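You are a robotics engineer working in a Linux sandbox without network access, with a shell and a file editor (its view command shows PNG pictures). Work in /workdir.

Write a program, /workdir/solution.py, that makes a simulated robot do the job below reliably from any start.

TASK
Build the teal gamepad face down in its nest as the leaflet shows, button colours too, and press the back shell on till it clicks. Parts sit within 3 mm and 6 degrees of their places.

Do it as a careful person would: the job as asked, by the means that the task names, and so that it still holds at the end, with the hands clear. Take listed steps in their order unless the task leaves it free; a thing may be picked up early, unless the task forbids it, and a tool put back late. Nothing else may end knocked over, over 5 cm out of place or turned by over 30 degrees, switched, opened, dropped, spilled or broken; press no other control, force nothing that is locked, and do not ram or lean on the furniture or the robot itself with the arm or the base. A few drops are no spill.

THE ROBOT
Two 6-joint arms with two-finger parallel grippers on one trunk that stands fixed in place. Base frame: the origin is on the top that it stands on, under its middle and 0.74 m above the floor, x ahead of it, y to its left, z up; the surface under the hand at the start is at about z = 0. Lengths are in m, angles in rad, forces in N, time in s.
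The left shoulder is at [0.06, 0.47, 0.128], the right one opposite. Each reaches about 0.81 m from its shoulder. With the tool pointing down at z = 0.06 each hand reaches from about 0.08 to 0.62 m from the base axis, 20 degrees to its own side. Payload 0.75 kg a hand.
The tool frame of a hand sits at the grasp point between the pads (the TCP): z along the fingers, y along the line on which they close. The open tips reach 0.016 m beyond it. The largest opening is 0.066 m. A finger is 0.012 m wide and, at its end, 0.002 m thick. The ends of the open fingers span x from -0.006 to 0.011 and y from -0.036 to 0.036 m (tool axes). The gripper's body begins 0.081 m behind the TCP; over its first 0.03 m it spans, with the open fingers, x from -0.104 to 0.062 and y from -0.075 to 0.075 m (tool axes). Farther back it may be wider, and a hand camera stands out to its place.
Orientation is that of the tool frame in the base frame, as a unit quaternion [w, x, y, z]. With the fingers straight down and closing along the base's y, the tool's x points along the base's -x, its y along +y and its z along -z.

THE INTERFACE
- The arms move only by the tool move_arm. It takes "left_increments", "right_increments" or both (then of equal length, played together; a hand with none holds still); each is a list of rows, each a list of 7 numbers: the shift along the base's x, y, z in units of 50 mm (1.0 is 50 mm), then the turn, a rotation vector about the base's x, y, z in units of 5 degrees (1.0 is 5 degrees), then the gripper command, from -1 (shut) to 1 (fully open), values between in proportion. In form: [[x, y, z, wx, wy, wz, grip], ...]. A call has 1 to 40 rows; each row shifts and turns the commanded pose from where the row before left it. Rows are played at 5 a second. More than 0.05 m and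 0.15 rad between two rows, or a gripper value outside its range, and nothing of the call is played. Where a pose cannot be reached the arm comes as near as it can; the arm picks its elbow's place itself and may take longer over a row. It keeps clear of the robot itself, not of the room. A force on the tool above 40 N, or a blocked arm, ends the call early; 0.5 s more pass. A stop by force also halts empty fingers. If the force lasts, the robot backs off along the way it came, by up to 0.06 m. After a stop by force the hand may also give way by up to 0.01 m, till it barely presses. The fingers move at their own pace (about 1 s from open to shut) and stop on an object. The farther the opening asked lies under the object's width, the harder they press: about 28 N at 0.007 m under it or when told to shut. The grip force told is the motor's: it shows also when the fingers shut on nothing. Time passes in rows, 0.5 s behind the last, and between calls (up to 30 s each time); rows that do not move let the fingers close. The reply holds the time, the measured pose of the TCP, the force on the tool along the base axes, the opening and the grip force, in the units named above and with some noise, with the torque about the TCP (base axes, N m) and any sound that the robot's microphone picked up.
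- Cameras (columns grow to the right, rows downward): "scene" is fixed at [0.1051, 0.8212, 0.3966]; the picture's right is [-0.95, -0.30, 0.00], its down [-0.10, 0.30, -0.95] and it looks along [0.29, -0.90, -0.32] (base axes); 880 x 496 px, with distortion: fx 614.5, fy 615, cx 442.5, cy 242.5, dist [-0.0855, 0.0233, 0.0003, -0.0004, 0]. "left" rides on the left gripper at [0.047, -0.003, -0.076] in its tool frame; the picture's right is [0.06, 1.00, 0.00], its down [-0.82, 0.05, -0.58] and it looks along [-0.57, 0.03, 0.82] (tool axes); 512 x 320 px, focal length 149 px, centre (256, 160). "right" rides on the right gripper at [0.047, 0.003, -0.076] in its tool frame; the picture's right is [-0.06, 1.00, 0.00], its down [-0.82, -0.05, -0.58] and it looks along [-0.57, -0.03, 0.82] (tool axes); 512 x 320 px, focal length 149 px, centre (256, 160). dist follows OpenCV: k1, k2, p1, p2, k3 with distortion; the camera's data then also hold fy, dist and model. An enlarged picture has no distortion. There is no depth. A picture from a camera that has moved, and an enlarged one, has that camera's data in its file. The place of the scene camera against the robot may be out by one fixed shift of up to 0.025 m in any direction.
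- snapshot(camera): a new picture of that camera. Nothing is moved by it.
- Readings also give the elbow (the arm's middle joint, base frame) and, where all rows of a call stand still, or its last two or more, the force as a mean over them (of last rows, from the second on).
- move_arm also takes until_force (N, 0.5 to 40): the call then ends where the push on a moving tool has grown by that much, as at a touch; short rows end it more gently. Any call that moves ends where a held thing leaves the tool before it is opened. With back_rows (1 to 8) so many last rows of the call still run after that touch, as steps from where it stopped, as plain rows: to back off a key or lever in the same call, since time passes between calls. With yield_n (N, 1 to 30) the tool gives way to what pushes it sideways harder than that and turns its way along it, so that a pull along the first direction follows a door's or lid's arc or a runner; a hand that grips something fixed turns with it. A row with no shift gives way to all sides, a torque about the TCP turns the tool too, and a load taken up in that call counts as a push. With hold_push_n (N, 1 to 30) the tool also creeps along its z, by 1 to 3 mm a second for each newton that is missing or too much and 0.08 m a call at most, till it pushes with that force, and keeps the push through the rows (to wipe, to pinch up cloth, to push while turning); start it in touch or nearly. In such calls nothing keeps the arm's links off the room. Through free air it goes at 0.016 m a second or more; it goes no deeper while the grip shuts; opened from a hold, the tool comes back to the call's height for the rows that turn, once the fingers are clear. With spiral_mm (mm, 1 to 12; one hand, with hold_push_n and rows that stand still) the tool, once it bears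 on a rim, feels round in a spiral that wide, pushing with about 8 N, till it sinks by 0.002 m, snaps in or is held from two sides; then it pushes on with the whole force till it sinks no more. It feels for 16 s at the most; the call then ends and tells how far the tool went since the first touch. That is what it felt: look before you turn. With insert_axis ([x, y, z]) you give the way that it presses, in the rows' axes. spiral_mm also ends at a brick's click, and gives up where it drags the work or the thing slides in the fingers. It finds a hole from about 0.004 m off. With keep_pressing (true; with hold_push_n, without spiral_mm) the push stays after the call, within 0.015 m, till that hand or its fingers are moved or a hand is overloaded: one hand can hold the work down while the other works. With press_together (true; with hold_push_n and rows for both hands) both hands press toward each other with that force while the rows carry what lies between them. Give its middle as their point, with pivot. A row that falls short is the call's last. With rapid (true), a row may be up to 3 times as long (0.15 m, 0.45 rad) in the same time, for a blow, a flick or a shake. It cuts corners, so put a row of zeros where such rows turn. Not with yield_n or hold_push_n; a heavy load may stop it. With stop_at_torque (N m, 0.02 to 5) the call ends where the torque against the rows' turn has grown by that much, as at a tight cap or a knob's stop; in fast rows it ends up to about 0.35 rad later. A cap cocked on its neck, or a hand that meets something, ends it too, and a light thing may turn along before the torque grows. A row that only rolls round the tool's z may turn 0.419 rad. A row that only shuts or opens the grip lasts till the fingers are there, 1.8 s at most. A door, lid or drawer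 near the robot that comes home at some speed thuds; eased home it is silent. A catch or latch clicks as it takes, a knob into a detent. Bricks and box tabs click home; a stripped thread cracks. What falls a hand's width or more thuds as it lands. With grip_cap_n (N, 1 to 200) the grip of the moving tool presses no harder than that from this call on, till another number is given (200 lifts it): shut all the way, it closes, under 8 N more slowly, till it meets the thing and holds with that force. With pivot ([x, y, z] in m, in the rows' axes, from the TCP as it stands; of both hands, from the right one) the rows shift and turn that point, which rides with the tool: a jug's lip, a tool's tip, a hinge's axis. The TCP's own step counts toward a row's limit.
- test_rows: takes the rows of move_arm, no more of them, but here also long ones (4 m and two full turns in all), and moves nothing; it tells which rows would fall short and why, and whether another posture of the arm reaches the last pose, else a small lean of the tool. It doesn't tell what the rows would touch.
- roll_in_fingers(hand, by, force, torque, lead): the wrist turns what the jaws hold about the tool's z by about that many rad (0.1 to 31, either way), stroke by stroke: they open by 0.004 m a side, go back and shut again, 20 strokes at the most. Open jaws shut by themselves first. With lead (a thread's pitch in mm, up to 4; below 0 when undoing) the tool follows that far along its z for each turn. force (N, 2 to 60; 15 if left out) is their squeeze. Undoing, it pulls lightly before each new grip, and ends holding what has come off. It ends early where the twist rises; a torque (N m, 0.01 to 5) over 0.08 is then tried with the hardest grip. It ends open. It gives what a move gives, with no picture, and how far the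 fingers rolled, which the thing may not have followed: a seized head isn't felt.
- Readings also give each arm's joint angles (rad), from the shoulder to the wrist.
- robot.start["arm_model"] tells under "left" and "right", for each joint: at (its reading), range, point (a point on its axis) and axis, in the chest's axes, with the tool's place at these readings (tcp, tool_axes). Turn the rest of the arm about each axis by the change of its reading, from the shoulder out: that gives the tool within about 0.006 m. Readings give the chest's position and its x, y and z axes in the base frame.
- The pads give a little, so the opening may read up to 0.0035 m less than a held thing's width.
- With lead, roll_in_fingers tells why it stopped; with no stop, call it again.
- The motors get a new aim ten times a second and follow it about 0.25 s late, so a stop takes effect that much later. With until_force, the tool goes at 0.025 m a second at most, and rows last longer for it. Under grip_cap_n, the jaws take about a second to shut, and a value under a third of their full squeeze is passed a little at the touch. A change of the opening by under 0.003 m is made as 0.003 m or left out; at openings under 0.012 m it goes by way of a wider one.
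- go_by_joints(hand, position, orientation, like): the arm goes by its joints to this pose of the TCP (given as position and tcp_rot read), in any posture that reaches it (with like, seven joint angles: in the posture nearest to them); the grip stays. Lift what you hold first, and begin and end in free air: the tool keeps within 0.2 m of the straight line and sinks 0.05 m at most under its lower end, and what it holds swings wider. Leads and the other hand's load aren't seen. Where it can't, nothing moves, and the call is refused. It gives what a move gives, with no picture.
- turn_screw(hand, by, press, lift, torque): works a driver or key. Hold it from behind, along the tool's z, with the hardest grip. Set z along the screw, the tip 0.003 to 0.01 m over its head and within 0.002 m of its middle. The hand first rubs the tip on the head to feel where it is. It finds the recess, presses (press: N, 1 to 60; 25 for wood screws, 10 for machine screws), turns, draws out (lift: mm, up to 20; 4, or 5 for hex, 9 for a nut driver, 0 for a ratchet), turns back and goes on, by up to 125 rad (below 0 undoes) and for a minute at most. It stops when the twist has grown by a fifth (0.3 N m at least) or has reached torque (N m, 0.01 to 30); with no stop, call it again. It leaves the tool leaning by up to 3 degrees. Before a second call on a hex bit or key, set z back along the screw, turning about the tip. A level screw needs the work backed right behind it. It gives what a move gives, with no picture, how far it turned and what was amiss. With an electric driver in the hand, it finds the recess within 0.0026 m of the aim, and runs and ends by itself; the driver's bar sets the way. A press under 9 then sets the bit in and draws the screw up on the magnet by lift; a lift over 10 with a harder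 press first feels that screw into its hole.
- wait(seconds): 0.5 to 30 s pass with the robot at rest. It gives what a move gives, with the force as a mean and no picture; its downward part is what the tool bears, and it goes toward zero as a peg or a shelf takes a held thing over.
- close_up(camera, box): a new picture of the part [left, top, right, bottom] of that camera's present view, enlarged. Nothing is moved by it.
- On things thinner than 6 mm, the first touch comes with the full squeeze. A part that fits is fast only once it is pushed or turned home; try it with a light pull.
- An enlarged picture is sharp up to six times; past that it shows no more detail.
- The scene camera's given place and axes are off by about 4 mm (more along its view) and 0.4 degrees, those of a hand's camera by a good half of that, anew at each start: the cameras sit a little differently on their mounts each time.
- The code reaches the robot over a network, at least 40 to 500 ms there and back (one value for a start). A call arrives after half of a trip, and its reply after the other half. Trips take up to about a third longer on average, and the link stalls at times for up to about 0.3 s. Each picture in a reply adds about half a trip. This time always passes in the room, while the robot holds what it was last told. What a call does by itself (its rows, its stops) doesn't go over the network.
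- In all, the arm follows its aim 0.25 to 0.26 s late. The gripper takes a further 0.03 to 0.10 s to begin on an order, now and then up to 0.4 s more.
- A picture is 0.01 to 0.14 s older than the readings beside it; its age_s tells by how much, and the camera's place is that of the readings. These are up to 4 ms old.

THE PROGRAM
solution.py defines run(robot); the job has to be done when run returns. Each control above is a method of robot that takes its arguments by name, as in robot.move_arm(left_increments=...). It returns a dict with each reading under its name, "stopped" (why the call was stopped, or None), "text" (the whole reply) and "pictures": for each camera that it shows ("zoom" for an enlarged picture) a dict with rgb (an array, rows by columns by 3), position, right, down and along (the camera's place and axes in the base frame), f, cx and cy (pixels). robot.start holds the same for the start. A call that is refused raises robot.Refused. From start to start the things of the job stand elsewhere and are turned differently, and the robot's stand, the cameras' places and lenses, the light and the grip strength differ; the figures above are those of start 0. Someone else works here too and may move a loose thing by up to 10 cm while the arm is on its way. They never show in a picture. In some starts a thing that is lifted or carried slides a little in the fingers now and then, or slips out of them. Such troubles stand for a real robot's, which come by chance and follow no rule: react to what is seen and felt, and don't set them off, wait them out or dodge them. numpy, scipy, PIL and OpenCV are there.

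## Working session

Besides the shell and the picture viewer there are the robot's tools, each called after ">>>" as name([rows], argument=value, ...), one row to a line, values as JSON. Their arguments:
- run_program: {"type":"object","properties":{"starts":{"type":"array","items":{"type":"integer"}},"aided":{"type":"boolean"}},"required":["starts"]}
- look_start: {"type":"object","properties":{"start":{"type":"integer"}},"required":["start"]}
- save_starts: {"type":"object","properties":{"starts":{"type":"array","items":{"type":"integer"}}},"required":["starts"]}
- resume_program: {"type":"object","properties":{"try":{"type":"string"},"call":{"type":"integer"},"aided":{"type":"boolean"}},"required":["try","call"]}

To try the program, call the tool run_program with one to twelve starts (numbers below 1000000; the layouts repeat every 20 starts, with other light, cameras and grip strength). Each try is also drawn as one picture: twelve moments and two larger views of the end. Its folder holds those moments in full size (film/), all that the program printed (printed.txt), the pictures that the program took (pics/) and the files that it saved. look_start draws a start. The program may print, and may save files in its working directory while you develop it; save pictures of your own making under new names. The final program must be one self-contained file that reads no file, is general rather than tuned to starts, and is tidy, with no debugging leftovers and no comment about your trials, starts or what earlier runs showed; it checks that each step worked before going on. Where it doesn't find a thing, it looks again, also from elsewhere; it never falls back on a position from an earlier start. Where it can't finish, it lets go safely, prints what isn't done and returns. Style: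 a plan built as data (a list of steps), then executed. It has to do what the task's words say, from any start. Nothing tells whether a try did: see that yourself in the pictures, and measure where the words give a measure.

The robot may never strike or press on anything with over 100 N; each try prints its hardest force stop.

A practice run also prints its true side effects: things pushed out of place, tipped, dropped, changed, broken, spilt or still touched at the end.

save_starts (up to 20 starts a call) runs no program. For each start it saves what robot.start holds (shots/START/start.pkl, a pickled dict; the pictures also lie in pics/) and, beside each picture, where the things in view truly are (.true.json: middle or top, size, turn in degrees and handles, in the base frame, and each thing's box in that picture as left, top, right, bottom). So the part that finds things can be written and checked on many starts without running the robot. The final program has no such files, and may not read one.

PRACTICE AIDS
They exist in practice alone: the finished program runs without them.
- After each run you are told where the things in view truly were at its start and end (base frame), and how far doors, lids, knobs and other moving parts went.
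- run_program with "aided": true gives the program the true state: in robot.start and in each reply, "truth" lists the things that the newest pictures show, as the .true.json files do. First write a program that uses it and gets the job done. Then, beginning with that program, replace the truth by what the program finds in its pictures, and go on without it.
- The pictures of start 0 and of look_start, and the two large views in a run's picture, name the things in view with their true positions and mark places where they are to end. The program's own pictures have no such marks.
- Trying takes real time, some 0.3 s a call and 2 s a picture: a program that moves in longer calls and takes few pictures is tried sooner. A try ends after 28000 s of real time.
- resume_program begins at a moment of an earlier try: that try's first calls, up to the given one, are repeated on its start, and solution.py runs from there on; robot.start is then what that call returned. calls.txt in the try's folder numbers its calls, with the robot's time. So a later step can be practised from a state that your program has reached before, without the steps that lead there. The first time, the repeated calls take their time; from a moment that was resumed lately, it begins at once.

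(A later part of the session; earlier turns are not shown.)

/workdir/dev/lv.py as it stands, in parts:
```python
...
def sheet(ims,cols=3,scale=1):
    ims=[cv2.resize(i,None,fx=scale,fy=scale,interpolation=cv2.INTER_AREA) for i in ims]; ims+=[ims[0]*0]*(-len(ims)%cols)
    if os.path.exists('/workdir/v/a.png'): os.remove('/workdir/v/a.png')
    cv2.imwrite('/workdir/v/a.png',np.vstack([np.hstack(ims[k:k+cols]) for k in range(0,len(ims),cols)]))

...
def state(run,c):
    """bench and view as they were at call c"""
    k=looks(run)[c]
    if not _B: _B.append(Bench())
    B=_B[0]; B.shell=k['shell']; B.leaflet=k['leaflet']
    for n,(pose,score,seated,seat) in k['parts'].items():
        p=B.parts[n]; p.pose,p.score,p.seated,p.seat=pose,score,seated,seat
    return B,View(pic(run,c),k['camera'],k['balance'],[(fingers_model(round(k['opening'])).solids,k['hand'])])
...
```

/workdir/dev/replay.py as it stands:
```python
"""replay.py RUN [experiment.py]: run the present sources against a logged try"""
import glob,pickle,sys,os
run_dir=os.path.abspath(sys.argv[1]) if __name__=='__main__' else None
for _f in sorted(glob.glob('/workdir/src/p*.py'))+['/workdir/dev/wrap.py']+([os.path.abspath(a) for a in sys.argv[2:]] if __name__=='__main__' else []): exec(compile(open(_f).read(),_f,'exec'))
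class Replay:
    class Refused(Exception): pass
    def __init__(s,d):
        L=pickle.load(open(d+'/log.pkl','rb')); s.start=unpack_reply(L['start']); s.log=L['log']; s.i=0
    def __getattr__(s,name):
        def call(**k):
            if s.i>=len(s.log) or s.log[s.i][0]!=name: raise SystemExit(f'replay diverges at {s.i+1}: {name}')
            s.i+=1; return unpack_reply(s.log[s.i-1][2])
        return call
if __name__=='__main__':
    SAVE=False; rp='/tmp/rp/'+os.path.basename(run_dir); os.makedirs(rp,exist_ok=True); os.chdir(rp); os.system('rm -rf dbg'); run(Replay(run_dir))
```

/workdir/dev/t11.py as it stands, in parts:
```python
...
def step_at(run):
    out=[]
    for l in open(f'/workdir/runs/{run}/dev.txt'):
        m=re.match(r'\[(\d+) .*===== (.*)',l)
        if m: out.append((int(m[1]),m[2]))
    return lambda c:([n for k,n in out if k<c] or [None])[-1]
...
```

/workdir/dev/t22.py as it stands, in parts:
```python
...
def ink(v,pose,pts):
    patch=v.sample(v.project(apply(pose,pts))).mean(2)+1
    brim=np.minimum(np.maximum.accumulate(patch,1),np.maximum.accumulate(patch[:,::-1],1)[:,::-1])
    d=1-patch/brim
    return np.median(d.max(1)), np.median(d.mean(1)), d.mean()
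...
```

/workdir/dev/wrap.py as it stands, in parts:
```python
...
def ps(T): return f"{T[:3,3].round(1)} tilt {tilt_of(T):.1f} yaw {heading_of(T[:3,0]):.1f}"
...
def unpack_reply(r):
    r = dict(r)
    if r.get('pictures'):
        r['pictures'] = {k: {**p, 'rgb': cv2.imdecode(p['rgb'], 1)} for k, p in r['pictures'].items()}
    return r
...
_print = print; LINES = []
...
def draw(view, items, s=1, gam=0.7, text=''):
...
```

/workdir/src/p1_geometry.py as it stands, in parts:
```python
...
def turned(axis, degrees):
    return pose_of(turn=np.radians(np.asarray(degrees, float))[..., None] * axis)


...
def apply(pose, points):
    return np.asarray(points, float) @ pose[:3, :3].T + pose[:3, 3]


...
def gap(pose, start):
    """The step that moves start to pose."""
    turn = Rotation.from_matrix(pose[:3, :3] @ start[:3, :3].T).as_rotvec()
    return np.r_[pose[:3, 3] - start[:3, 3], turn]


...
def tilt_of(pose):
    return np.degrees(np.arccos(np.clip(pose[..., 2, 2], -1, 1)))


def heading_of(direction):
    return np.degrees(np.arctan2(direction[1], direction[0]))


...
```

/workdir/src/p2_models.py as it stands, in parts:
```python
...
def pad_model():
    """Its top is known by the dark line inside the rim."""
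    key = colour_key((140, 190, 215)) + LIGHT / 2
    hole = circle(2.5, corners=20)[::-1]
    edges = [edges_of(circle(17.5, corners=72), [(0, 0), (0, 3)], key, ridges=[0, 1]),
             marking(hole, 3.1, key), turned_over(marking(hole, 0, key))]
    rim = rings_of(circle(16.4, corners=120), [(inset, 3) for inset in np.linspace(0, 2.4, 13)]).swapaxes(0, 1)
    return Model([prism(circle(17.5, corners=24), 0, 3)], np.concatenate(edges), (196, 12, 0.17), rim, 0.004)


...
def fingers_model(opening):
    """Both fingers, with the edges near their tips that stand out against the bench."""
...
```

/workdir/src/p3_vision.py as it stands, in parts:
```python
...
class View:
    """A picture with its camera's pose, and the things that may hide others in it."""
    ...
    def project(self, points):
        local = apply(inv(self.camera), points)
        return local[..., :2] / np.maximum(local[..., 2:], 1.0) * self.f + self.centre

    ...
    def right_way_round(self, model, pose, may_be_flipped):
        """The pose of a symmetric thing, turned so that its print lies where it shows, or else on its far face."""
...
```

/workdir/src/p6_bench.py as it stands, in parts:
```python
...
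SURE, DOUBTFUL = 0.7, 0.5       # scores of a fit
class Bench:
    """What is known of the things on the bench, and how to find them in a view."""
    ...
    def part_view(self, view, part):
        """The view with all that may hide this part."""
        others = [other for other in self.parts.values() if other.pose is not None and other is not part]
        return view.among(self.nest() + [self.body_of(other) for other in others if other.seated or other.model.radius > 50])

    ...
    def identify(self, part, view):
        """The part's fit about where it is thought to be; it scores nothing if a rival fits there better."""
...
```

```bash
cd /workdir; sed -n 290,520p src/p7_job.py; cat dev/wrap.py; cat dev/x_stress.py
```

```text
        return view

    def measure_turn(self, arm):
        """Find how a part is turned that shows this only when lifted, and plan its carry anew."""
        load, part = arm.load, arm.load.part
        view = self.measure_load(arm)
        if view is None:
            raise Trouble(f"the {part.name} can't be made out in the fingers")
        pose = arm.pose @ load.held
        fits = [refine(part.lifted, start, view, FINE[2:], belief(start, 0.5, (1, 1, 4)))
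                for start in pose @ turned(Z, np.arange(-45, 45, 5))]
        turn = inv(pose) @ spun_like(pose, max(fits, key=lambda fit: fit.quality).pose)
        load.held = load.held @ turn
        hold = replace(load.hold, grasp=inv(turn) @ load.hold.grasp)
        arm.load = replace(plan_transfer(part, [hold], self.arms, self.bench), held=load.held)

    def measure_shell(self, arm, hover):
        """The front shell's pose as this arm finds it, from as near to a pose as the load allows."""
        bench, load = self.bench, arm.load
        if self.captured(arm):
            shell = self.see_shell(arm, [(load.part.model.solids, arm.pose @ load.held)])
            return bench.shell if shell is None else shell
        shifts = grid((0, -40, 40, -80, 80), (0, -40, 40, -80, 80), 12)
        shifts[0] = 0
        hands = pose_of(shifts) @ hover
        usable = arm.reaches(hands) & (free_room(arm, hands, bench.terrain()) >= 8) | ~shifts.any(1)

        def merit(hand):
            view = bench.shell_view(arm.preview(hand), [(load.part.model.solids, hand @ load.held)])
            return min(150, len(visible_edges(bench.shell_model, bench.shell, view)[0])) - 0.6 * norm(gap(hand, hover))

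        for hand in sorted(hands[usable], key=merit, reverse=True)[:3]:
            if norm(gap(hand, arm.pose) * [1, 1, 1, 99, 99, 99]) > 10:
                self.travel(arm, hand, exact=True)
            shell = self.see_shell(arm, [(load.part.model.solids, arm.pose @ load.held)])
            if shell is not None:
                return shell
        raise Trouble("the front shell is not where it was")

    def insert(self, load):
        """Set the held part into its seat and let go; where it catches, try again a little to each side."""
        part, arm = load.part, load.hold.arm
        seat, hover = inv(self.bench.shell) @ raised(load.target, -part.release), part.entry + 18
        depth = part.release - 1.5
        for attempt, (ahead, aside) in enumerate(INSERTION_SHIFTS):
            shell = self.measure_shell(arm, raised(self.bench.shell @ seat @ inv(load.held), hover))
            above = raised(shell @ seat @ inv(load.held), hover)
            if norm(gap(above, arm.pose)[:3]) > 12 and not self.captured(arm):
                self.travel(arm, above, exact=True)
            seen = self.measure_load(arm)
            slip = gap(inv(load.held), load.hold.grasp)
            if seen is None or np.degrees(norm(slip[3:5])) > 15:
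                raise Trouble(f"the {part.name} has shifted in the fingers")
            goal = shell @ seat @ inv(load.held)
            across = unit(goal[:3, 1] * (X + Y))
            goal = pose_of(ahead * np.cross(across, Z) + aside * across) @ goal
            height = depth + arm.descend(raised(goal, depth), part.entry + 0.8 - depth)
            if height < part.release + 0.6 + 0.25 * attempt:
                self.let_go(arm)
                return
            if part.captive:
                self.measure_load(arm)
            self.draw_out(arm, hover - height)
        raise Trouble(f"the {part.name} does not go into its place")

    def let_go(self, arm):
        load, arm.load = arm.load, None
        load.part.pose = arm.pose @ load.held
        arm.set_grip(min(load.hold.width + 5, WIDEST))
        arm.rise(max(10, apply(load.part.pose, load.part.model.points)[:, 2].max() + 18 - arm.pose[2, 3]))

    def set_down(self, load):
        arm = load.hold.arm
        self.travel(arm, raised(load.target @ inv(load.held), 25), exact=True)
        self.measure_load(arm)
        if arm.descend(raised(load.target @ inv(load.held), -1), 4) > 12 and self.setbacks < 3:
            arm.rise(20)
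            raise Trouble(f"something is in the way under the {load.part.name}")
        self.let_go(arm)

    def sits_right(self, part, arms):
        """Whether the part sits in its seat: more slanting views must show that than deny it."""
        bench, model, votes = self.bench, part.model, 0
        middle, part.seated = pose_of(model.middle), False
        sights = [(150 + model.radius, 35, bearing and bearing * arms[0].sign) for bearing in (None, 60, -60, -130)]
        for arm in self.visits(apply(bench.shell @ part.seat, model.middle), sights, arms):
            shell = self.see_shell(arm, [(model.solids, bench.shell @ part.seat)])
            seat = (bench.shell if shell is None else shell) @ part.seat
            view = bench.part_view(arm.look(model.corners(seat, 8)), part)
            fit = track(model, view, belief(seat, 1.5, 4), 5)
            error = gap(fit.pose @ middle, seat @ middle)
            sight = unit((seat @ middle)[:3, 3] - view.camera[:3, 3])
            across, along = norm(np.cross(error[:3], sight)), abs(error[:3] @ sight)
            askew = np.degrees(max(norm(error[3:5]), abs(error[5]) * (part.ways == 1)))
            if fit.quality > 0.5:
                in_place = across < (3 if shell is None else 1.7) and along < 4 and askew < 4.5
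                votes += 1 if in_place and not bench.misturned(part, view) else -1
            if votes > 0:
                return True
        return False

    def inspect(self, before):
        """See that the earlier parts still sit right, where a fall may have upset them; set them in anew if not."""
        earlier = list(takewhile(lambda part: part is not before, self.bench.parts.values()))
        for part in earlier:
            if part.doubted and self.bench.exposed(part):
                part.seated = self.sits_right(part, self.arms)
            part.doubted = False
        for part in earlier:
            if not part.seated:
                print(f"The {part.name} has been upset and is set in anew.")
                self.install(part.name)

    def clear_hands(self):
        """Set down what is still held, and give up the place of what has slipped out."""
        for arm in self.arms:
            load = arm.load
            if load:
                arm.set_grip(0)
                if not arm.holds(load.hold.width):
                    load.part.lose(arm.pose[:3, 3])
                    load.part.fallen, arm.load = True, None
                    for part in self.bench.parts.values():
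                        part.doubted = part.seated
                elif self.captured(arm):
                    arm.descend(self.nearby_seat(arm) @ inv(load.held), load.part.entry)
                    self.let_go(arm)
                else:
                    load.target = plan_set_down(load, self.arms, self.bench)
                    self.set_down(load)

    def recover(self):
        self.clear_hands()
        if self.bench.leaflet is not None and not self.bench.closed():
            self.find_shell()

    # ---- the steps of the assembly

    def install(self, name):
        part = self.bench.parts[name]
        for arm in self.arms:
            arm.clicked = False
        while part.stopovers < 8:
            self.locate(part)
            if not self.bench.on_shell(part):
                self.inspect(before=part)
            load = self.pick(part)
            if load.final:
                self.insert(load)
                part.seated = self.sits_right(part, [load.hold.arm])
                if not part.seated:
                    raise Trouble(f"the {name} does not sit right")
                return
            self.set_down(load)
            part.stopovers += 1
        raise Trouble(f"the {name} can't be brought within reach of its place")

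    def press_home(self, name):
        """Press the part down with shut fingers until it clicks; if it won't, have it set on anew."""
        part = self.bench.parts[name]
        if not part.seated:
            self.install(name)
        for spot in LABEL + grid([0], (0, 15, -15)):
            place = apply(self.bench.shell @ part.seat, spot)
            hands = hand_pose(place, *(a.ravel() for a in np.meshgrid(np.arange(-180, 180, 15), (0, -5, -10, -15))))
            arm = min(self.arms, key=lambda arm: strain(arm, hands).min())
            hand = hands[strain(arm, hands).argmin()]
            arm.grip = 0
            self.travel(arm, raised(hand, 25), exact=True)
            arm.set_grip(0)
            height = arm.descend(raised(hand, -4), 8) - 4
            if height < part.entry - 3 and not arm.clicked:
                arm.press()
            arm.rise(30)
            if any(arm.clicked for arm in self.arms):
                print(f"The {name} has clicked home.")
                return
        part.seated = False
        raise Trouble(f"the {name} does not click home")

    def stand_clear(self):
        self.clear_hands()
        for arm in sorted(self.arms, key=lambda arm: arm.pose[2, 3]):
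            self.park(arm)

    def attempt(self, action, *arguments):
        """Do a step, recovering and starting over after trouble; tells whether it got done."""
        for setbacks in range(TRIES):
            self.setbacks = setbacks
            try:
                if setbacks:
                    self.recover()
                getattr(self, action)(*arguments)
                return True
            except Exception as trouble:
                print(f"Trouble: {trouble}.")
        return False


PLAN = [
    ("calibrate",),
    ("find_leaflet",),
    ("read_leaflet",),
    ("survey",),
    ("install", "red button"),
    ("install", "yellow button"),
    ("install", "blue button"),
    ("install", "green button"),
    ("install", "cross"),
    ("install", "left pad"),
    ("install", "right pad"),
    ("install", "left motor"),
    ("install", "right motor"),
    ("install", "main board"),
    ("install", "battery"),
    ("install", "back shell"),
    ("press_home", "back shell"),
]


def run(robot):
    builder = Builder(robot)
    for done, step in enumerate(PLAN):
        if not builder.attempt(*step):
            print("Not done:", "; ".join(" ".join(step).replace("_", " ") for step in PLAN[done:]))
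            break
    if not builder.attempt("stand_clear"):
        print("Not done: the hands are not clear of the work.")


# ===== dev wrapper =====
import pickle, time, traceback, sys, os
np.set_printoptions(precision=2, suppress=True, linewidth=200)
LOG = []; DBG = []; SAVE = True
def ps(T): return f"{T[:3,3].round(1)} tilt {tilt_of(T):.1f} yaw {heading_of(T[:3,0]):.1f}"
def pack(r):
    r = dict(r)
    if r.get('pictures'):
        r['pictures'] = {k: {**p, 'rgb': cv2.imencode('.png', p['rgb'], [cv2.IMWRITE_PNG_COMPRESSION, 1])[1]} for k, p in r['pictures'].items()}
    return r
def unpack_reply(r):
    r = dict(r)
    if r.get('pictures'):
        r['pictures'] = {k: {**p, 'rgb': cv2.imdecode(p['rgb'], 1)} for k, p in r['pictures'].items()}
    return r
class Logged:
    def __init__(s, robot): s.r = robot; s.start = robot.start; s.Refused = robot.Refused; s.t = 0
    def __getattr__(s, name):
        if name.startswith('__'): raise AttributeError(name)
        def call(**k):
            if s.t > 3000: raise KeyboardInterrupt('dev time limit')
            r = getattr(s.r, name)(**k); LOG.append((name, k, pack(r))); s.t = r.get('time_s', s.t)
            if r.get('stopped'): say('STOPPED', r['stopped'])
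            if r.get('heard'): say('HEARD', r['heard'])
            return r
        return call
    def __reduce__(s): return (str, ('robot',))
ROBOT = None
_print = print; LINES = []
def say(*a): LINES.append(' '.join(map(str, (f"[{len(LOG)} {ROBOT.t if ROBOT else 0:.0f}s]", *a))))
def print(*a, **k):
    if ROBOT and sys.exc_info()[0] and not isinstance(sys.exc_info()[1], Trouble): a = (*a, 'BUG', traceback.format_exc()[-700:])
    if ROBOT: say('>>>', *a); _print(f"[{len(LOG)}]", *a, **k)
    else: _print(*a, **k)
def draw(view, items, s=1, gam=0.7, text=''):
    im = (255*np.clip(view.rgb[..., ::-1]/255, 0, 1)**gam).astype(np.uint8); im = cv2.resize(im, None, fx=s, fy=s, interpolation=cv2.INTER_CUBIC)
    for model, pose in items:
        if isinstance(model, list):
            for so in model:
                h = cv2.convexHull(np.round(np.clip(view.project(apply(pose, so.points))*s-0.5, -4000, 4000)*8).astype(np.int32)); cv2.polylines(im, [h], True, (0, 200, 255), 1, cv2.LINE_AA, 3)
            continue
        e, a = visible_edges(model, pose, view)
        if len(e) == 0: continue
        sc = view.scale_at(apply(pose, model.middle))
        n, t, st = match_edges(e, a, pose, view, max(2, .4*sc)); uv = view.project(apply(pose, e['at'])); miss = abs(((t-uv)*n).sum(1))
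        for p, m, w in zip(uv, miss, st): cv2.circle(im, tuple(np.round((p*s-0.5)*8).astype(int)), 6, (0, 255, 0) if m < max(.8, .2*sc) and w > 0.3 else (255, 0, 255), -1, cv2.LINE_AA, 3)
    cv2.putText(im, text, (3, 14), 0, 0.45, (0, 255, 255), 1)
    return im
_look = Arm.look
VIEWS = {}; LOOKS = []
def look(self, *a, **k):
    v = _look(self, *a, **k); v.call = len(LOG); v.arm = self.side; v.angles = self.angles
    B = BUILDER.bench
    LOOKS.append(dict(call=v.call, who=who(), arm=self.side, camera=v.camera, hand=self.pose, opening=self.opening, balance=self.balance, shell=B.shell, leaflet=B.leaflet,
                      offsets=self.offsets, mount=self.mount, angles=self.angles, grip=self.grip,
                      parts={n: (p.pose, p.score, p.seated, p.seat) for n, p in B.parts.items()}))
    return v
Arm.look = look
_refine = refine
def refine(model, pose, view, *a, **k):
    f = _refine(model, pose, view, *a, **k)
    for v in [view]:
        if hasattr(v, 'call'):
            key = (v.call, id(model))
            if key not in VIEWS or VIEWS[key][0] < f.quality:
                VIEWS[key] = (f.quality, cv2.imencode('.jpg', draw(v, [(model, f.pose)], text=f"{v.call} {v.arm[0]} q{f.quality:.2f} n{f.count} {ps(f.pose)}"), [1, 88])[1])
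    return f
_run = globals().get("run")
def run(robot):
    global ROBOT
    t = time.time(); ROBOT = Logged(robot)
    try: globals().get('experiment', _run)(ROBOT)
    except BaseException: traceback.print_exc(file=sys.stdout)
    finally:
        if SAVE: pickle.dump(dict(start=pack(robot.start), log=LOG), open('log.pkl', 'wb'))
        pickle.dump(KEEP, open('keep.pkl', 'wb')); pickle.dump(LOOKS, open('looks.pkl', 'wb'))
        os.makedirs('dbg', exist_ok=True); seen = {}
        for (c, _), (q, b) in VIEWS.items():
            seen[c] = seen.get(c, -1)+1; open(f'dbg/{c:04d}_{seen[c]}.jpg', 'wb').write(b.tobytes())
        print('sim', round(ROBOT.t), 'real', round(time.time()-t), 'cpu', round(time.process_time())); open('dev.txt', 'w').write('\n'.join(LINES)+'\n')

def _wrap(cls, name, after=None, before=None):
    f = getattr(cls, name) if cls else globals()[name]
    def g(*a, **k):
        if before: before(*a, **k)
        r = f(*a, **k)
        if after: after(r, *a, **k)
        return r
    setattr(cls, name, g) if cls else globals().__setitem__(name, g)
D6 = np.array([1, 1, 1, 57.3, 57.3, 57.3])
def gs(g): return str((g*D6).round(1))
def hs(h): return f"az {heading_of(np.cross(h[:3,1], Z)):.0f} lean {(180-tilt_of(h))*np.sign(h[2,0]):.0f}"
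def who(): return next((fr.function for fr in inspect.stack(0)[2:9] if fr.function in ('search', 'find_shell', 'pick', 'approach', 'measure_load', 'see_shell', 'sits_right', 'confirm', 'insert', 'set_down', 'press_home')), '')
import inspect
KEEP = []
_wrap(Builder, '__init__', lambda r, s, robot: globals().__setitem__('BUILDER', s))
_wrap(Builder, 'calibrate', lambda r, s: say('shell', ps(s.bench.shell)))
_wrap(Builder, 'survey', lambda r, s: say('survey', *[f"{n}:{p.score:.2f}" for n, p in s.bench.parts.items()]))
_wrap(Builder, 'install', before=lambda s, n: say('=====', n))
_wrap(Builder, 'press_home', before=lambda s, n: say('===== press'))
_wrap(Builder, 'confirm', lambda r, s, p: say('located', ps(p.pose), f"s{p.score:.2f}") if r else say('not confirmed', p.last_place.round()))
_wrap(None, 'plan_transfer', lambda t, p, *a: say('plan', t.hold.arm.side, 'final' if t.final else f'RELAY {t.target[:3,3].round()}', f"c{t.cost:.1f} w{t.hold.width} o{t.hold.opening}", 'pick', hs(p.pose@t.hold.grasp) if p.pose is not None else '-', 'put', hs(t.target@t.hold.grasp), f"q3 {t.hold.arm.chain.inverse(t.target@t.hold.grasp)[2]:.2f}"))
_wrap(Arm, 'set_grip', lambda r, s, o: o == 0 and say(f'  grip {s.opening:.1f}'))
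_wrap(Builder, 'measure_turn', lambda r, s, a: say('  turn', ps(a.pose@a.load.held)))
STEPS = []
_wrap(Arm, 'slide_to', lambda r, s, g, *a: STEPS.append((gap(s.pose, g)[2], s.push, s.pose)))
def _desc(r, s, g, entry=0):
    say(f'  down {who()} left {r:.1f}', gs(gap(s.pose, g)), ' '.join(f"{gap(p, g)[2]:.1f}/{norm(gap(p, g)[:2]):.1f}/{f:.0f}" for _, f, p in STEPS))
_wrap(Arm, 'descend', _desc, before=lambda *a: STEPS.clear())
_wrap(Arm, 'press', lambda r, s: say('  press', s.clicked, ' '.join(f"{p[2,3]:.1f}/{f:.0f}" for _, f, p in STEPS)), before=lambda *a: STEPS.clear())
def _keep(f, m, v, prior, *a):
    if not hasattr(v, 'arm'): return
    w = who(); arm = [a for a in BUILDER.arms if a.side == v.arm][0]; g = gap(f.pose, prior[0]); extra = ''
    if w == 'measure_load': g = np.r_[g[:3] @ arm.pose[:3, :3], g[3:] @ arm.pose[:3, :3]]
    if w == 'sits_right':
        e = gap(f.pose@pose_of(m.middle), prior[0]@pose_of(m.middle))[:3]; sg = unit(apply(prior[0], m.middle)-v.camera[:3, 3]); extra = f"across {norm(np.cross(e, sg)):.1f} along {e@sg:.1f}"
    say(f'  {w} q{f.quality:.2f} n{f.count}', gs(g), extra)
    names = [n for n, p in BUILDER.bench.parts.items() if m is p.model]
    KEEP.append(dict(call=v.call, who=w, name=names[0] if names else 'shell', arm=v.arm, camera=v.camera, hand=arm.pose, opening=arm.opening,
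                     balance=arm.balance, prior=prior[0], pose=f.pose, q=f.quality, shell=BUILDER.bench.shell))
_wrap(None, 'track', _keep)

# ===== stress: open the fingers for a moment during chosen carries =====
DROP = dict(armed=False, todo=[])
_getattr = Logged.__getattr__
def __getattr__(s, name):
    call = _getattr(s, name)
    if name != 'move_arm': return call
    def go(**k):
        (key, rows), = k.items()
        if DROP['armed'] and len(rows) > 4:
            DROP['armed'] = False; arm = DROP['arm']; n = int(DROP['rng'].integers(1, len(rows)-1)); rows = [list(r) for r in rows]
            while len(rows) < min(40, n+8): rows.append([0.0]*6+[rows[-1][6]])
            for r in rows[n:n+4]: r[6] = min(1.0, 2*(arm.opening+10)/WIDEST-1)
            say('DROP', arm.load.part.name, n, len(rows)); DROP['todo'].remove(arm.load.part.name)
            k = {key: rows}
        return call(**k)
    return go
Logged.__getattr__ = __getattr__
_travel = Builder.travel
def travel(self, arm, goal, exact=False):
    for other in self.arms:
        if other is not arm: self.park(other)
    DROP['armed'] = bool(arm.load and arm.load.part.name in DROP['todo']); DROP['arm'] = arm
    try: _travel(self, arm, goal, exact)
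    finally: DROP['armed'] = False
Builder.travel = travel
def experiment(robot):
    rng = DROP['rng'] = np.random.default_rng(int(abs(robot.start['left_position'][0]*1e4)+abs(robot.start['right_position'][1]*1e4)))
    DROP['todo'] = ['main board', 'back shell'] + [str(n) for n in rng.choice(['left pad', 'right pad', 'left motor', 'right motor', 'battery', 'cross', 'blue button'], 1)]
    say('todo', DROP['todo']); _run(robot)
```

```bash
cd /workdir/dev; cat lv.py; echo ----; cat t21.py; echo ----; cat t23.py; echo ---; cat t11.py; ls -la /tmp/faces.pkl
```

```text
from replay import *
from replay import _print
sys.path.insert(0,'/workdir')
_L={}
def log(run):
    if run not in _L: _L.clear(); _L[run]=pickle.load(open(f'/workdir/runs/{run}/log.pkl','rb'))['log']
    return _L[run]
def pic(run,c): return unpack_reply(log(run)[c-1][2])['pictures']['zoom']
def kept(run,test=lambda k:True):
    for k in pickle.load(open(f'/workdir/runs/{run}/keep.pkl','rb')):
        if test(k): yield k,View(pic(run,k['call']),k['camera'],k['balance'],[(fingers_model(round(k['opening'])).solids,k['hand'])])
def sheet(ims,cols=3,scale=1):
    ims=[cv2.resize(i,None,fx=scale,fy=scale,interpolation=cv2.INTER_AREA) for i in ims]; ims+=[ims[0]*0]*(-len(ims)%cols)
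    if os.path.exists('/workdir/v/a.png'): os.remove('/workdir/v/a.png')
    cv2.imwrite('/workdir/v/a.png',np.vstack([np.hstack(ims[k:k+cols]) for k in range(0,len(ims),cols)]))

_K={}
def looks(run):
    if run not in _K: _K[run]={k['call']:k for k in pickle.load(open(f'/workdir/runs/{run}/looks.pkl','rb'))}
    return _K[run]
_B=[]
def state(run,c):
    """bench and view as they were at call c"""
    k=looks(run)[c]
    if not _B: _B.append(Bench())
    B=_B[0]; B.shell=k['shell']; B.leaflet=k['leaflet']
    for n,(pose,score,seated,seat) in k['parts'].items():
        p=B.parts[n]; p.pose,p.score,p.seated,p.seat=pose,score,seated,seat
    return B,View(pic(run,c),k['camera'],k['balance'],[(fingers_model(round(k['opening'])).solids,k['hand'])])
def builder(run,c):
    class R: start=unpack_reply(pickle.load(open(f'/workdir/runs/{run}/log.pkl','rb'))['start'])
    b=Builder(R); B,v=state(run,c); b.bench=B
    for k in sorted(looks(run)):
        if k<=c:
            L=looks(run)[k]; a=[a for a in b.arms if a.side==L['arm']][0]
            a.offsets,a.mount,a.angles,a.opening,a.grip=L['offsets'],L['mount'],L['angles'],L['opening'],L['grip']
    return b,v
----
"""collect confirm views of pads and batteries with their fits"""
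from lv import *
from replay import _print
from t11 import step_at
import re
out=[]
for run in sorted(os.listdir('/workdir/runs')):
    if run[:3] not in ('021','022','023','024','025','026') or not os.path.exists(f'/workdir/runs/{run}/looks.pkl'): continue
    name=None
    for l in open(f'/workdir/runs/{run}/dev.txt'):
        m=re.search('===== (.*)',l)
        if m: name=m[1]
        m=re.match(r'\[(\d+) .*located \[(.*?)\] tilt (\S+) yaw (\S+)',l)
        if m and name and ('pad' in name or 'batt' in name):
            c=int(m[1])
            if c not in looks(run): continue
            try: B,v=state(run,c)
            except Exception as e: continue
            out.append(dict(run=run,call=c,name=name,pic=log(run)[c-1][2],k=looks(run)[c],at=np.array(m[2].split(),float),tilt=float(m[3]),yaw=float(m[4])))
pickle.dump(out,open('/tmp/faces.pkl','wb')); _print(len(out))
----
from lv import *
from replay import _print
T=pickle.load(open('/tmp/tiles.pkl','rb')); r=np.arange(9,18.1,.2)
for lo,hi,sm,pc in [(14,16.8,5,50),(14,16.8,5,70),(14,16.4,5,70),(14,16.8,9,75),(13.6,17,9,75)]:
    out=[]
    for n,P,s,q in T:
        p=cv2.blur(P[:,(r>lo-.01)&(r<hi+.01)],(1,sm)); brim=np.minimum(np.maximum.accumulate(p,1),np.maximum.accumulate(p[:,::-1],1)[:,::-1])
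        out.append((np.percentile((1-p/brim).max(1),pc),n[-7:]))
    _print(lo,hi,sm,pc,' '.join(f"{a*1000:.0f}({n})" for a,n in sorted(out)[:15]))
---
"""detector regression: t11.py RUN... ; confirm views and search views"""
from lv import *
from replay import _print
import re,time,json
def truth(run):
    s=int(run.split('start')[1])%20
    return json.load(open(f'/workdir/shots/{s}/pics/000_scene.true.json'))['things']
def step_at(run):
    out=[]
    for l in open(f'/workdir/runs/{run}/dev.txt'):
        m=re.match(r'\[(\d+) .*===== (.*)',l)
        if m: out.append((int(m[1]),m[2]))
    return lambda c:([n for k,n in out if k<c] or [None])[-1]
if __name__=='__main__':
  for run in sys.argv[2:]:
    at=step_at(run); t0=time.process_time(); out=[]
    for c,k in looks(run).items():
        if k['who']=='confirm' and sys.argv[1]=='c' and abs(k['shell'][0,3])<600:
            B,v=state(run,c); n=at(c); p=B.parts['back shell' if n=='press' else n]; mid=apply(p.pose,p.model.middle)
            f=[f for f in B.spot(p,v) if norm(apply(f.pose,p.model.middle)-mid)<15+p.model.radius]
            out.append(f"{c}:{n[:3]}{n[-6:-4]}"+(f" {f[0].score:.2f} t{tilt_of(f[0].pose):.0f}" if f else ' -'))
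        if k['who']=='search' and sys.argv[1]=='s' and c<80:
            B,v=state(run,c); T=truth(run)
            for p in {p.model:p for p in B.parts.values() if not p.seated}.values():
                for f in B.spot(p,v):
                    if f.score>.45:
                        mid=apply(f.pose,p.model.middle); w=p.name.split()[-1]; w={'button':p.name.split()[0]+' pad','pad':'contact','board':'main','shell':'back'}.get(w,w)
                        d=min([norm((mid-np.array(t['centre'])*1000)[:2]) for t in T if w in t['name']] or [999])
                        out.append(f"{p.name[:3] if 'butt' in p.name else p.name.split()[-1][:3]}{f.score*100:.0f}"+('' if d<15 else f'!FALSE({c},{mid.round()})'))
    _print(run,f'{time.process_time()-t0:.0f}s',' | '.join(out) if sys.argv[1]=='c' else ' '.join(sorted(out)),flush=True)
-rw-r--r-- 1 agent agent 33879204 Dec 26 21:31 /tmp/faces.pkl
```

```bash
cd /workdir/dev; cat replay.py | head -30; cat t22.py; cat > t28.py <<'P'
"""ink check with the implemented formula"""
from lv import *
from replay import _print
F=pickle.load(open('/tmp/faces.pkl','rb')); B=Bench()
res={'pad':[], 'bat':[]}
for f in F:
    k=f['k']; B.shell=k['shell']; B.leaflet=k['leaflet']
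    for n,(pose,score,seated,seat) in k['parts'].items():
        p=B.parts[n]; p.pose,p.score,p.seated,p.seat=pose,score,seated,seat; p.fallen=False
    v=View(unpack_reply(f['pic'])['pictures']['zoom'],k['camera'],k['balance'],[(fingers_model(round(k['opening'])).solids,k['hand'])])
    p=B.parts[f['name']]; m=p.model
    if p.pose is None: continue
    p.fallen=f['tilt']>3
    fit=B.identify(p,v)
    pose=v.right_way_round(m,fit.pose,False)
    inks=[v.ink(apply(c,m.print_lines)) for c in pose@turned(Z,[0,180])]
    res['pad' if 'pad' in f['name'] else 'bat'].append((inks[0],inks[1],f"{f['run'][-8:]}:{f['call']}",fit.score,tilt_of(pose),heading_of(pose[:3,0]),f['yaw']))
for n,r in res.items():
    _print(n,len(r))
    for x in sorted(r)[:16 if n=='pad' else 60]: _print(f"  {x[0]*1000:.1f} {x[1]*1000:.1f} {x[2]} s{x[3]:.2f} t{x[4]:.0f} yaw {x[5]:.0f} was {x[6]:.0f}")
P
time python3 t28.py
```

```text
"""replay.py RUN [experiment.py]: run the present sources against a logged try"""
import glob,pickle,sys,os
run_dir=os.path.abspath(sys.argv[1]) if __name__=='__main__' else None
for _f in sorted(glob.glob('/workdir/src/p*.py'))+['/workdir/dev/wrap.py']+([os.path.abspath(a) for a in sys.argv[2:]] if __name__=='__main__' else []): exec(compile(open(_f).read(),_f,'exec'))
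class Replay:
    class Refused(Exception): pass
    def __init__(s,d):
        L=pickle.load(open(d+'/log.pkl','rb')); s.start=unpack_reply(L['start']); s.log=L['log']; s.i=0
    def __getattr__(s,name):
        def call(**k):
            if s.i>=len(s.log) or s.log[s.i][0]!=name: raise SystemExit(f'replay diverges at {s.i+1}: {name}')
            s.i+=1; return unpack_reply(s.log[s.i-1][2])
        return call
if __name__=='__main__':
    SAVE=False; rp='/tmp/rp/'+os.path.basename(run_dir); os.makedirs(rp,exist_ok=True); os.chdir(rp); os.system('rm -rf dbg'); run(Replay(run_dir))
from lv import *
from replay import _print
D=pickle.load(open('/tmp/faces.pkl','rb')); B=Bench(); R={'pad':[],'bat':[]}
def ink(v,pose,pts):
    patch=v.sample(v.project(apply(pose,pts))).mean(2)+1
    brim=np.minimum(np.maximum.accumulate(patch,1),np.maximum.accumulate(patch[:,::-1],1)[:,::-1])
    d=1-patch/brim
    return np.median(d.max(1)), np.median(d.mean(1)), d.mean()
ring=np.array([np.c_[circle(r),np.full(40,3)] for r in np.linspace(14,17,16)]).swapaxes(0,1)
name=grid(np.linspace(3,11,17),np.linspace(-16,16,40),9).reshape(17,40,3).swapaxes(0,1)
for d in D:
    k=d['k']; v=View(unpack_reply(d['pic'])['pictures']['zoom'],k['camera'],k['balance'],[(fingers_model(round(k['opening'])).solids,k['hand'])])
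    m=B.parts['battery' if 'batt' in d['name'] else 'left pad'].model
    if 60<d['tilt']<168: continue
    pose=pose_of(d['at']-(3*Z if d['tilt']>90 else 0))@turned(Z,d['yaw'])
    f=refine(m,pose,v,FINE,belief(pose,2,2 if d['tilt']<12 or d['tilt']>90 else 20)); pose=f.pose; n=d['run'][-3:]+':'+str(d['call'])
    if 'pad' in d['name']: R['pad'].append((ink(v,pose,ring),n,f.quality))
    else: R['bat'].append((ink(v,pose,name),ink(v,pose@turned(Z,180),name),n))
for i in (0,1):
    _print(' '.join(f"{r[0][i]*1000:.0f}({r[1]})" for r in sorted(R['pad'],key=lambda r:r[0][i])[:22]))
for i in (0,1,2): _print(' '.join(f"{r[0][i]*1000:.0f}/{r[1][i]*1000:.0f}" for r in sorted(R['bat'],key=lambda r:r[0][i]/(r[1][i]+1e-4))[:22]))
_print([r[2] for r in sorted(R['bat'],key=lambda r:r[0][1])[:8]])
pad 114
  0.2 0.2 start216:332 s0.88 t0 yaw 0 was -57
  0.2 0.2 start216:336 s0.94 t0 yaw 2 was 2
  0.3 0.3 start216:328 s0.90 t0 yaw -180 was 174
  0.6 0.6 start216:323 s0.87 t0 yaw 180 was 47
  0.7 0.7 start204:242 s0.83 t0 yaw 180 was -0
  4.1 4.1 start218:291 s0.00 t0 yaw 5 was -67
  5.9 5.9 start104:162 s0.87 t15 yaw 178 was -2
  6.0 6.0 start106:145 s0.87 t12 yaw 1 was -0
  7.0 6.9 start218:300 s0.00 t0 yaw -13 was 175
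  8.0 8.0 _start50:318 s0.86 t0 yaw -0 was -0
  13.1 13.1 start218:230 s0.89 t0 yaw -0 was -0
  13.7 13.4 start210:281 s0.89 t0 yaw 0 was 0
  13.9 13.9 start104:141 s0.76 t15 yaw -180 was -4
  16.1 16.1 start103:211 s0.70 t0 yaw 6 was 6
  16.8 16.6 _start47:316 s0.90 t0 yaw -1 was -0
  17.6 17.2 _start50:288 s0.86 t0 yaw -1 was -1
bat 44
  0.0 0.0 start107:194 s0.83 t0 yaw -176 was 4
  1.9 1.8 start100:231 s0.00 t27 yaw 0 was 180
  3.8 3.0 start102:189 s0.86 t0 yaw 49 was 49
  5.4 2.1 start103:240 s0.12 t0 yaw -2 was -76
  86.6 57.4 start210:559 s0.75 t0 yaw 1 was 1
  113.4 85.8 _start44:426 s0.54 t0 yaw -24 was -19
  141.4 94.2 start204:434 s0.94 t0 yaw -18 was -18
  152.2 82.1 start103:214 s0.87 t4 yaw 165 was 165
  162.4 94.4 start216:527 s0.95 t0 yaw 1 was 1
  163.9 89.3 1_start5:386 s0.86 t0 yaw -23 was -23
  169.4 59.8 _start47:446 s0.95 t0 yaw 71 was 71
  171.1 89.8 start101:231 s0.97 t0 yaw -3 was -3
  172.0 116.8 _start66:394 s0.95 t0 yaw 0 was 0
  175.2 109.7 start104:202 s0.90 t4 yaw -17 was -17
  176.8 93.3 _start18:446 s0.97 t0 yaw 0 was 0
  180.6 99.7 start202:453 s0.79 t0 yaw -65 was -65
  182.1 104.3 _start70:473 s0.94 t0 yaw 0 was 0
  182.4 99.3 start101:214 s0.92 t0 yaw -1 was -1
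  186.6 117.8 start100:168 s0.84 t0 yaw 1 was 0
  196.3 70.8 start100:202 s0.96 t0 yaw 3 was 3
  196.5 111.6 _start51:433 s0.91 t0 yaw -76 was -76
  196.8 101.9 _start62:489 s0.94 t0 yaw -65 was -65
  197.2 104.8 start100:185 s0.96 t0 yaw 2 was 2
  197.9 115.7 start107:175 s0.79 t0 yaw 71 was 71
  202.1 106.7 _start11:76 s0.90 t0 yaw -76 was -76
  204.9 122.9 start106:151 s0.84 t0 yaw 1 was 1
  205.3 127.8 start215:539 s0.85 t0 yaw -100 was -100
  207.9 113.4 start210:528 s0.89 t33 yaw 1 was -1
  208.4 117.3 _start49:434 s0.92 t0 yaw 76 was 76
  209.4 113.0 start102:174 s0.90 t0 yaw -65 was -65
  210.1 118.2 start210:568 s0.71 t0 yaw -5 was 1
  210.1 105.8 _start55:552 s0.90 t0 yaw -100 was -100
  216.7 112.8 _start75:458 s0.84 t0 yaw -101 was -101
  217.2 125.7 start210:579 s0.68 t0 yaw -6 was 1
  217.5 122.3 _start57:678 s0.83 t0 yaw -7 was -7
  218.8 112.4 start210:539 s0.89 t36 yaw -1 was 1
  219.1 146.5 _start12:565 s0.97 t0 yaw 0 was 0
  219.6 118.3 start210:473 s0.94 t0 yaw -0 was -0
  221.2 135.3 start210:590 s0.72 t9 yaw -6 was -5
  222.2 129.6 start210:550 s0.71 t6 yaw -5 was 1
  237.2 139.8 _start14:447 s0.96 t0 yaw 108 was 108
  241.6 126.6 start209:471 s0.95 t0 yaw 76 was 76
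  248.8 119.0 _start19:424 s0.92 t0 yaw -0 was -0
  257.9 152.3 start105:175 s0.92 t0 yaw -22 was -22
real	3m16.283s
user	3m13.524s
sys	0m1.582s
```

```bash
cd /workdir/dev; sed -i 's/(196, 12, 0.17), rim, 0.004)/(196, 12, 0.17), rim, 0.002)/' ../src/p2_models.py; cat > t29.py <<'P'
"""misturned on logged check views"""
from lv import *
from replay import _print
import time
from t11 import step_at
for run in sys.argv[1:]:
    out=[]; t0=time.process_time(); at=step_at(run)
    for k in pickle.load(open(f'/workdir/runs/{run}/keep.pkl','rb')):
        if k['who'] not in ('check','sits_right') or k['name']=='shell' or k['q']<.5: continue
        B,v=state(run,k['call']); n=at(k['call']); n='back shell' if n=='press' else n
        p=B.parts[n]; p.seated=False; p.fallen=False
        if p.pose is None: p.pose=B.shell@p.seat
        view=B.part_view(v,p); fit=B.identify(p,view); tw=np.degrees(gap(fit.pose,B.shell@p.seat)[5])
        bad=fit.score>SURE and (tilt_of(fit.pose)>90 or p.ways==1 and abs(tw)>8)
        out.append(f"{k['call']}:{n[:3]}{n[-5:-3]} {fit.score:.2f}"+(f" t{tilt_of(fit.pose):.0f}" if tilt_of(fit.pose)>5 else '')+(f" w{tw:.0f}" if p.ways==1 else '')+(' BAD' if bad else ''))
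    _print(run,f'{time.process_time()-t0:.0f}s',' | '.join(out),flush=True)
P
R=$(cd ../runs; ls -d 024_* 026_*); echo $R; (python3 t29.py $(cd ../runs; ls -d 024_*) > /tmp/a.txt 2>&1 &  python3 t29.py $(cd ../runs; ls -d 026_* 023_* | head -12) > /tmp/b.txt 2>&1; wait); cat /tmp/a.txt /tmp/b.txt
```

```text
024_start12 024_start16 024_start19 024_start44 024_start51 024_start57 024_start62 024_start66 024_start70 024_start75 026_start202 026_start204 026_start209 026_start210 026_start215 026_start216 026_start218 026_start219
Still running in the background as job /tmp/bash_jobs.1000/e2075eb99328 (pid 9784).
```

```bash
cat /tmp/a.txt /tmp/b.txt
```

```text
024_start12 64s 95:redut 0.70 t30 | 124:yelut 0.72 | 152:bluut 0.70 | 237:greut 0.74 | 282:crocr 0.96 | 315:left  0.91 | 469:rigt  0.88 | 499:lefmo 0.83 w-4 | 530:rigmo 0.83 w-0 | 561:maibo 0.76 w-0 | 594:battt 0.90 w0 | 624:bacsh 0.94 w0
024_start16 48s 89:redut 0.76 | 119:yelut 0.71 | 146:bluut 0.72 | 202:greut 0.72 | 259:crocr 0.95 | 290:left  0.92 | 320:rigt  0.93 | 351:lefmo 0.83 w-0 | 385:rigmo 0.83 w1
024_start19 67s 97:redut 0.68 | 137:yelut 0.78 | 165:bluut 0.75 | 194:greut 0.60 t31 | 267:crocr 0.91 | 299:left  0.94 | 330:rigt  0.94 | 359:lefmo 0.84 w-3 | 390:rigmo 0.84 w-0 | 422:maibo 0.80 w0 | 452:battt 0.92 w-0 | 486:bacsh 0.93 w0
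024_start44 69s 102:redut 0.72 | 132:yelut 0.68 | 193:bluut 0.66 t22 | 234:greut 0.58 | 266:crocr 0.96 | 296:left  0.89 | 327:rigt  0.95 | 359:lefmo 0.91 w-1 | 392:rigmo 0.91 w0 | 424:maibo 0.78 w0 | 460:battt 0.79 w-180 BAD | 495:bacsh 0.91 w-0
024_start51 68s 91:redut 0.68 | 119:yelut 0.63 | 148:bluut 0.66 | 177:greut 0.63 | 247:crocr 0.96 | 278:left  0.89 | 308:rigt  0.90 | 367:lefmo 0.90 w0 | 401:rigmo 0.94 w0 | 431:maibo 0.78 w0 | 462:battt 0.86 w1 | 498:bacsh 0.93 w-0
024_start57 69s 96:redut 0.69 | 127:yelut 0.74 | 157:bluut 0.75 | 185:greut 0.73 t31 | 215:crocr 0.88 | 484:left  0.90 | 557:rigt  0.92 | 614:lefmo 0.90 w-1 | 646:rigmo 0.92 w1 | 676:maibo 0.78 w-0 | 708:battt 0.93 w-0 | 740:bacsh 0.92 w0
024_start62 70s 108:redut 0.69 | 138:yelut 0.75 | 209:bluut 0.69 t32 | 237:greut 0.63 | 288:crocr 0.97 | 328:left  0.87 | 359:rigt  0.92 | 391:lefmo 0.84 w-1 | 432:rigmo 0.89 w0 | 485:maibo 0.84 w-0 | 521:battt 0.94 w-0 | 557:bacsh 0.93 w-0
024_start66 67s 94:redut 0.76 | 126:yelut 0.70 | 155:bluut 0.78 | 184:greut 0.68 t33 | 237:crocr 0.98 | 267:left  0.89 | 296:rigt  0.93 | 326:lefmo 0.90 w0 | 359:rigmo 0.84 w-1 | 392:maibo 0.78 w-0 | 423:battt 0.92 w0 | 458:bacsh 0.93 w-0
024_start70 64s 98:redut 0.68 | 130:yelut 0.72 | 170:bluut 0.61 | 198:greut 0.61 | 258:crocr 0.96 | 293:left  0.90 | 325:rigt  0.94 | 374:lefmo 0.84 w-2 | 406:rigmo 0.92 w1 | 471:maibo 0.73 w1 | 503:battt 0.91 w-1 | 568:bacsh 0.93 w0
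023_start11 17s 74:maibo 0.86 w-1 | 122:battt 0.93 w0 | 155:bacsh 0.90 w-0
026_start202 69s 96:redut 0.76 | 125:yelut 0.68 | 152:bluut 0.70 | 180:greut 0.65 t33 | 220:crocr 0.95 | 250:left  0.92 | 323:rigt  0.91 | 354:lefmo 0.83 w-1 | 395:rigmo 0.88 w-1 | 451:maibo 0.84 w0 | 484:battt 0.91 w-0 | 557:bacsh 0.91 w-0
026_start204 64s 89:redut 0.73 | 124:yelut 0.69 t29 | 153:bluut 0.54 | 187:greut 0.61 | 219:crocr 0.94 | 270:left  0.91 | 303:rigt  0.88 | 338:lefmo 0.90 w0 | 370:rigmo 0.90 w-0 | 430:maibo 0.75 w-0 | 468:battt 0.86 w0 | 531:bacsh 0.87 w0
026_start209 69s 105:redut 0.73 t33 | 135:yelut 0.71 | 167:bluut 0.76 | 196:greut 0.74 | 227:crocr 0.90 | 259:left  0.94 | 291:rigt  0.94 | 322:lefmo 0.85 w-2 | 412:rigmo 0.84 w-1 | 467:maibo 0.75 w-1 | 500:battt 0.92 w1 | 562:bacsh 0.94 w-0
026_start210 63s 97:redut 0.78 t27 | 125:yelut 0.68 | 161:bluut 0.66 t29 | 191:greut 0.67 t32 | 249:crocr 0.96 | 279:left  0.92 | 311:rigt  0.95 | 381:lefmo 0.82 w-1 | 414:rigmo 0.91 w1 | 471:maibo 0.75 w-1 | 501:battt 0.00 w179 | 504:battt 0.00 w-180 | 507:battt 0.00 w179 | 510:battt 0.00 w-1
026_start215 69s 96:redut 0.69 | 125:yelut 0.68 | 153:bluut 0.75 | 199:greut 0.71 | 258:crocr 0.94 | 313:left  0.87 | 357:rigt  0.90 | 438:lefmo 0.88 w-1 | 469:rigmo 0.85 w-0 | 537:maibo 0.77 w-0 | 569:battt 0.93 w-0 | 625:bacsh 0.90 w0
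026_start216 58s 88:redut 0.68 | 139:yelut 0.72 | 167:bluut 0.68 | 234:greut 0.00 | 299:crocr 0.93 | 365:left  0.91 | 407:rigt  0.93 | 439:lefmo 0.81 w-3 | 471:rigmo 0.81 w-2 | 525:maibo 0.71 w0
026_start218 20s 90:redut 0.77 | 117:yelut 0.68 | 144:bluut 0.65 t30 | 174:greut 0.70 | 227:crocr 0.94 | 259:left  0.93
026_start219 24s 99:redut 0.71 | 127:yelut 0.71 t27 | 155:bluut 0.72 | 195:greut 0.73 t37 | 249:crocr 0.92 | 279:left  0.86
```

```bash
cd /workdir/dev; cat > t30.py <<'P'
from lv import *
from replay import _print
ims=[]
for run,c in [('024_start44',460),('024_start12',594),('024_start51',462),('026_start204',468)]:
    B,v=state(run,c); p=B.parts['battery']; p.seated=False
    view=B.part_view(v,p); fit=B.identify(p,view); m=p.model
    seat=B.shell@p.seat
    _print(run, fit.score, [round(view.ink(apply(q,m.print_lines))*1000) for q in fit.pose@turned(Z,[0,180])], ps(fit.pose), ps(seat))
    im=draw(view,[(m,fit.pose)])
    for q,col in zip(fit.pose@turned(Z,[0,180]),[(0,0,255),(255,0,0)]):
        pts=view.project(apply(q,m.print_lines[[0,0,-1,-1],[0,-1,-1,0]])); cv2.polylines(im,[np.round(pts).astype(np.int32)],True,col,1)
    ims.append(im)
sheet(ims,2)
P
python3 t30.py
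```

```text
024_start44 0.7926375070397025 [95, 46] [340.2   4.2  40.8] tilt 1.4 yaw -179.4 [337.4   5.9  37.6] tilt 0.0 yaw 0.5
024_start12 0.899183971283772 [179, 29] [336.  -47.9  38.6] tilt 2.2 yaw 0.6 [337.2 -47.8  37.6] tilt 0.0 yaw 0.2
024_start51 0.8580537101850628 [157, 22] [337.7 -47.3  40.4] tilt 2.8 yaw 1.1 [337.8 -45.7  37.6] tilt 0.0 yaw 0.4
026_start204 0.8587518722928915 [151, 81] [338.8   3.9  39.8] tilt 3.2 yaw 0.7 [339.2   5.7  37.6] tilt 0.0 yaw 0.3
```

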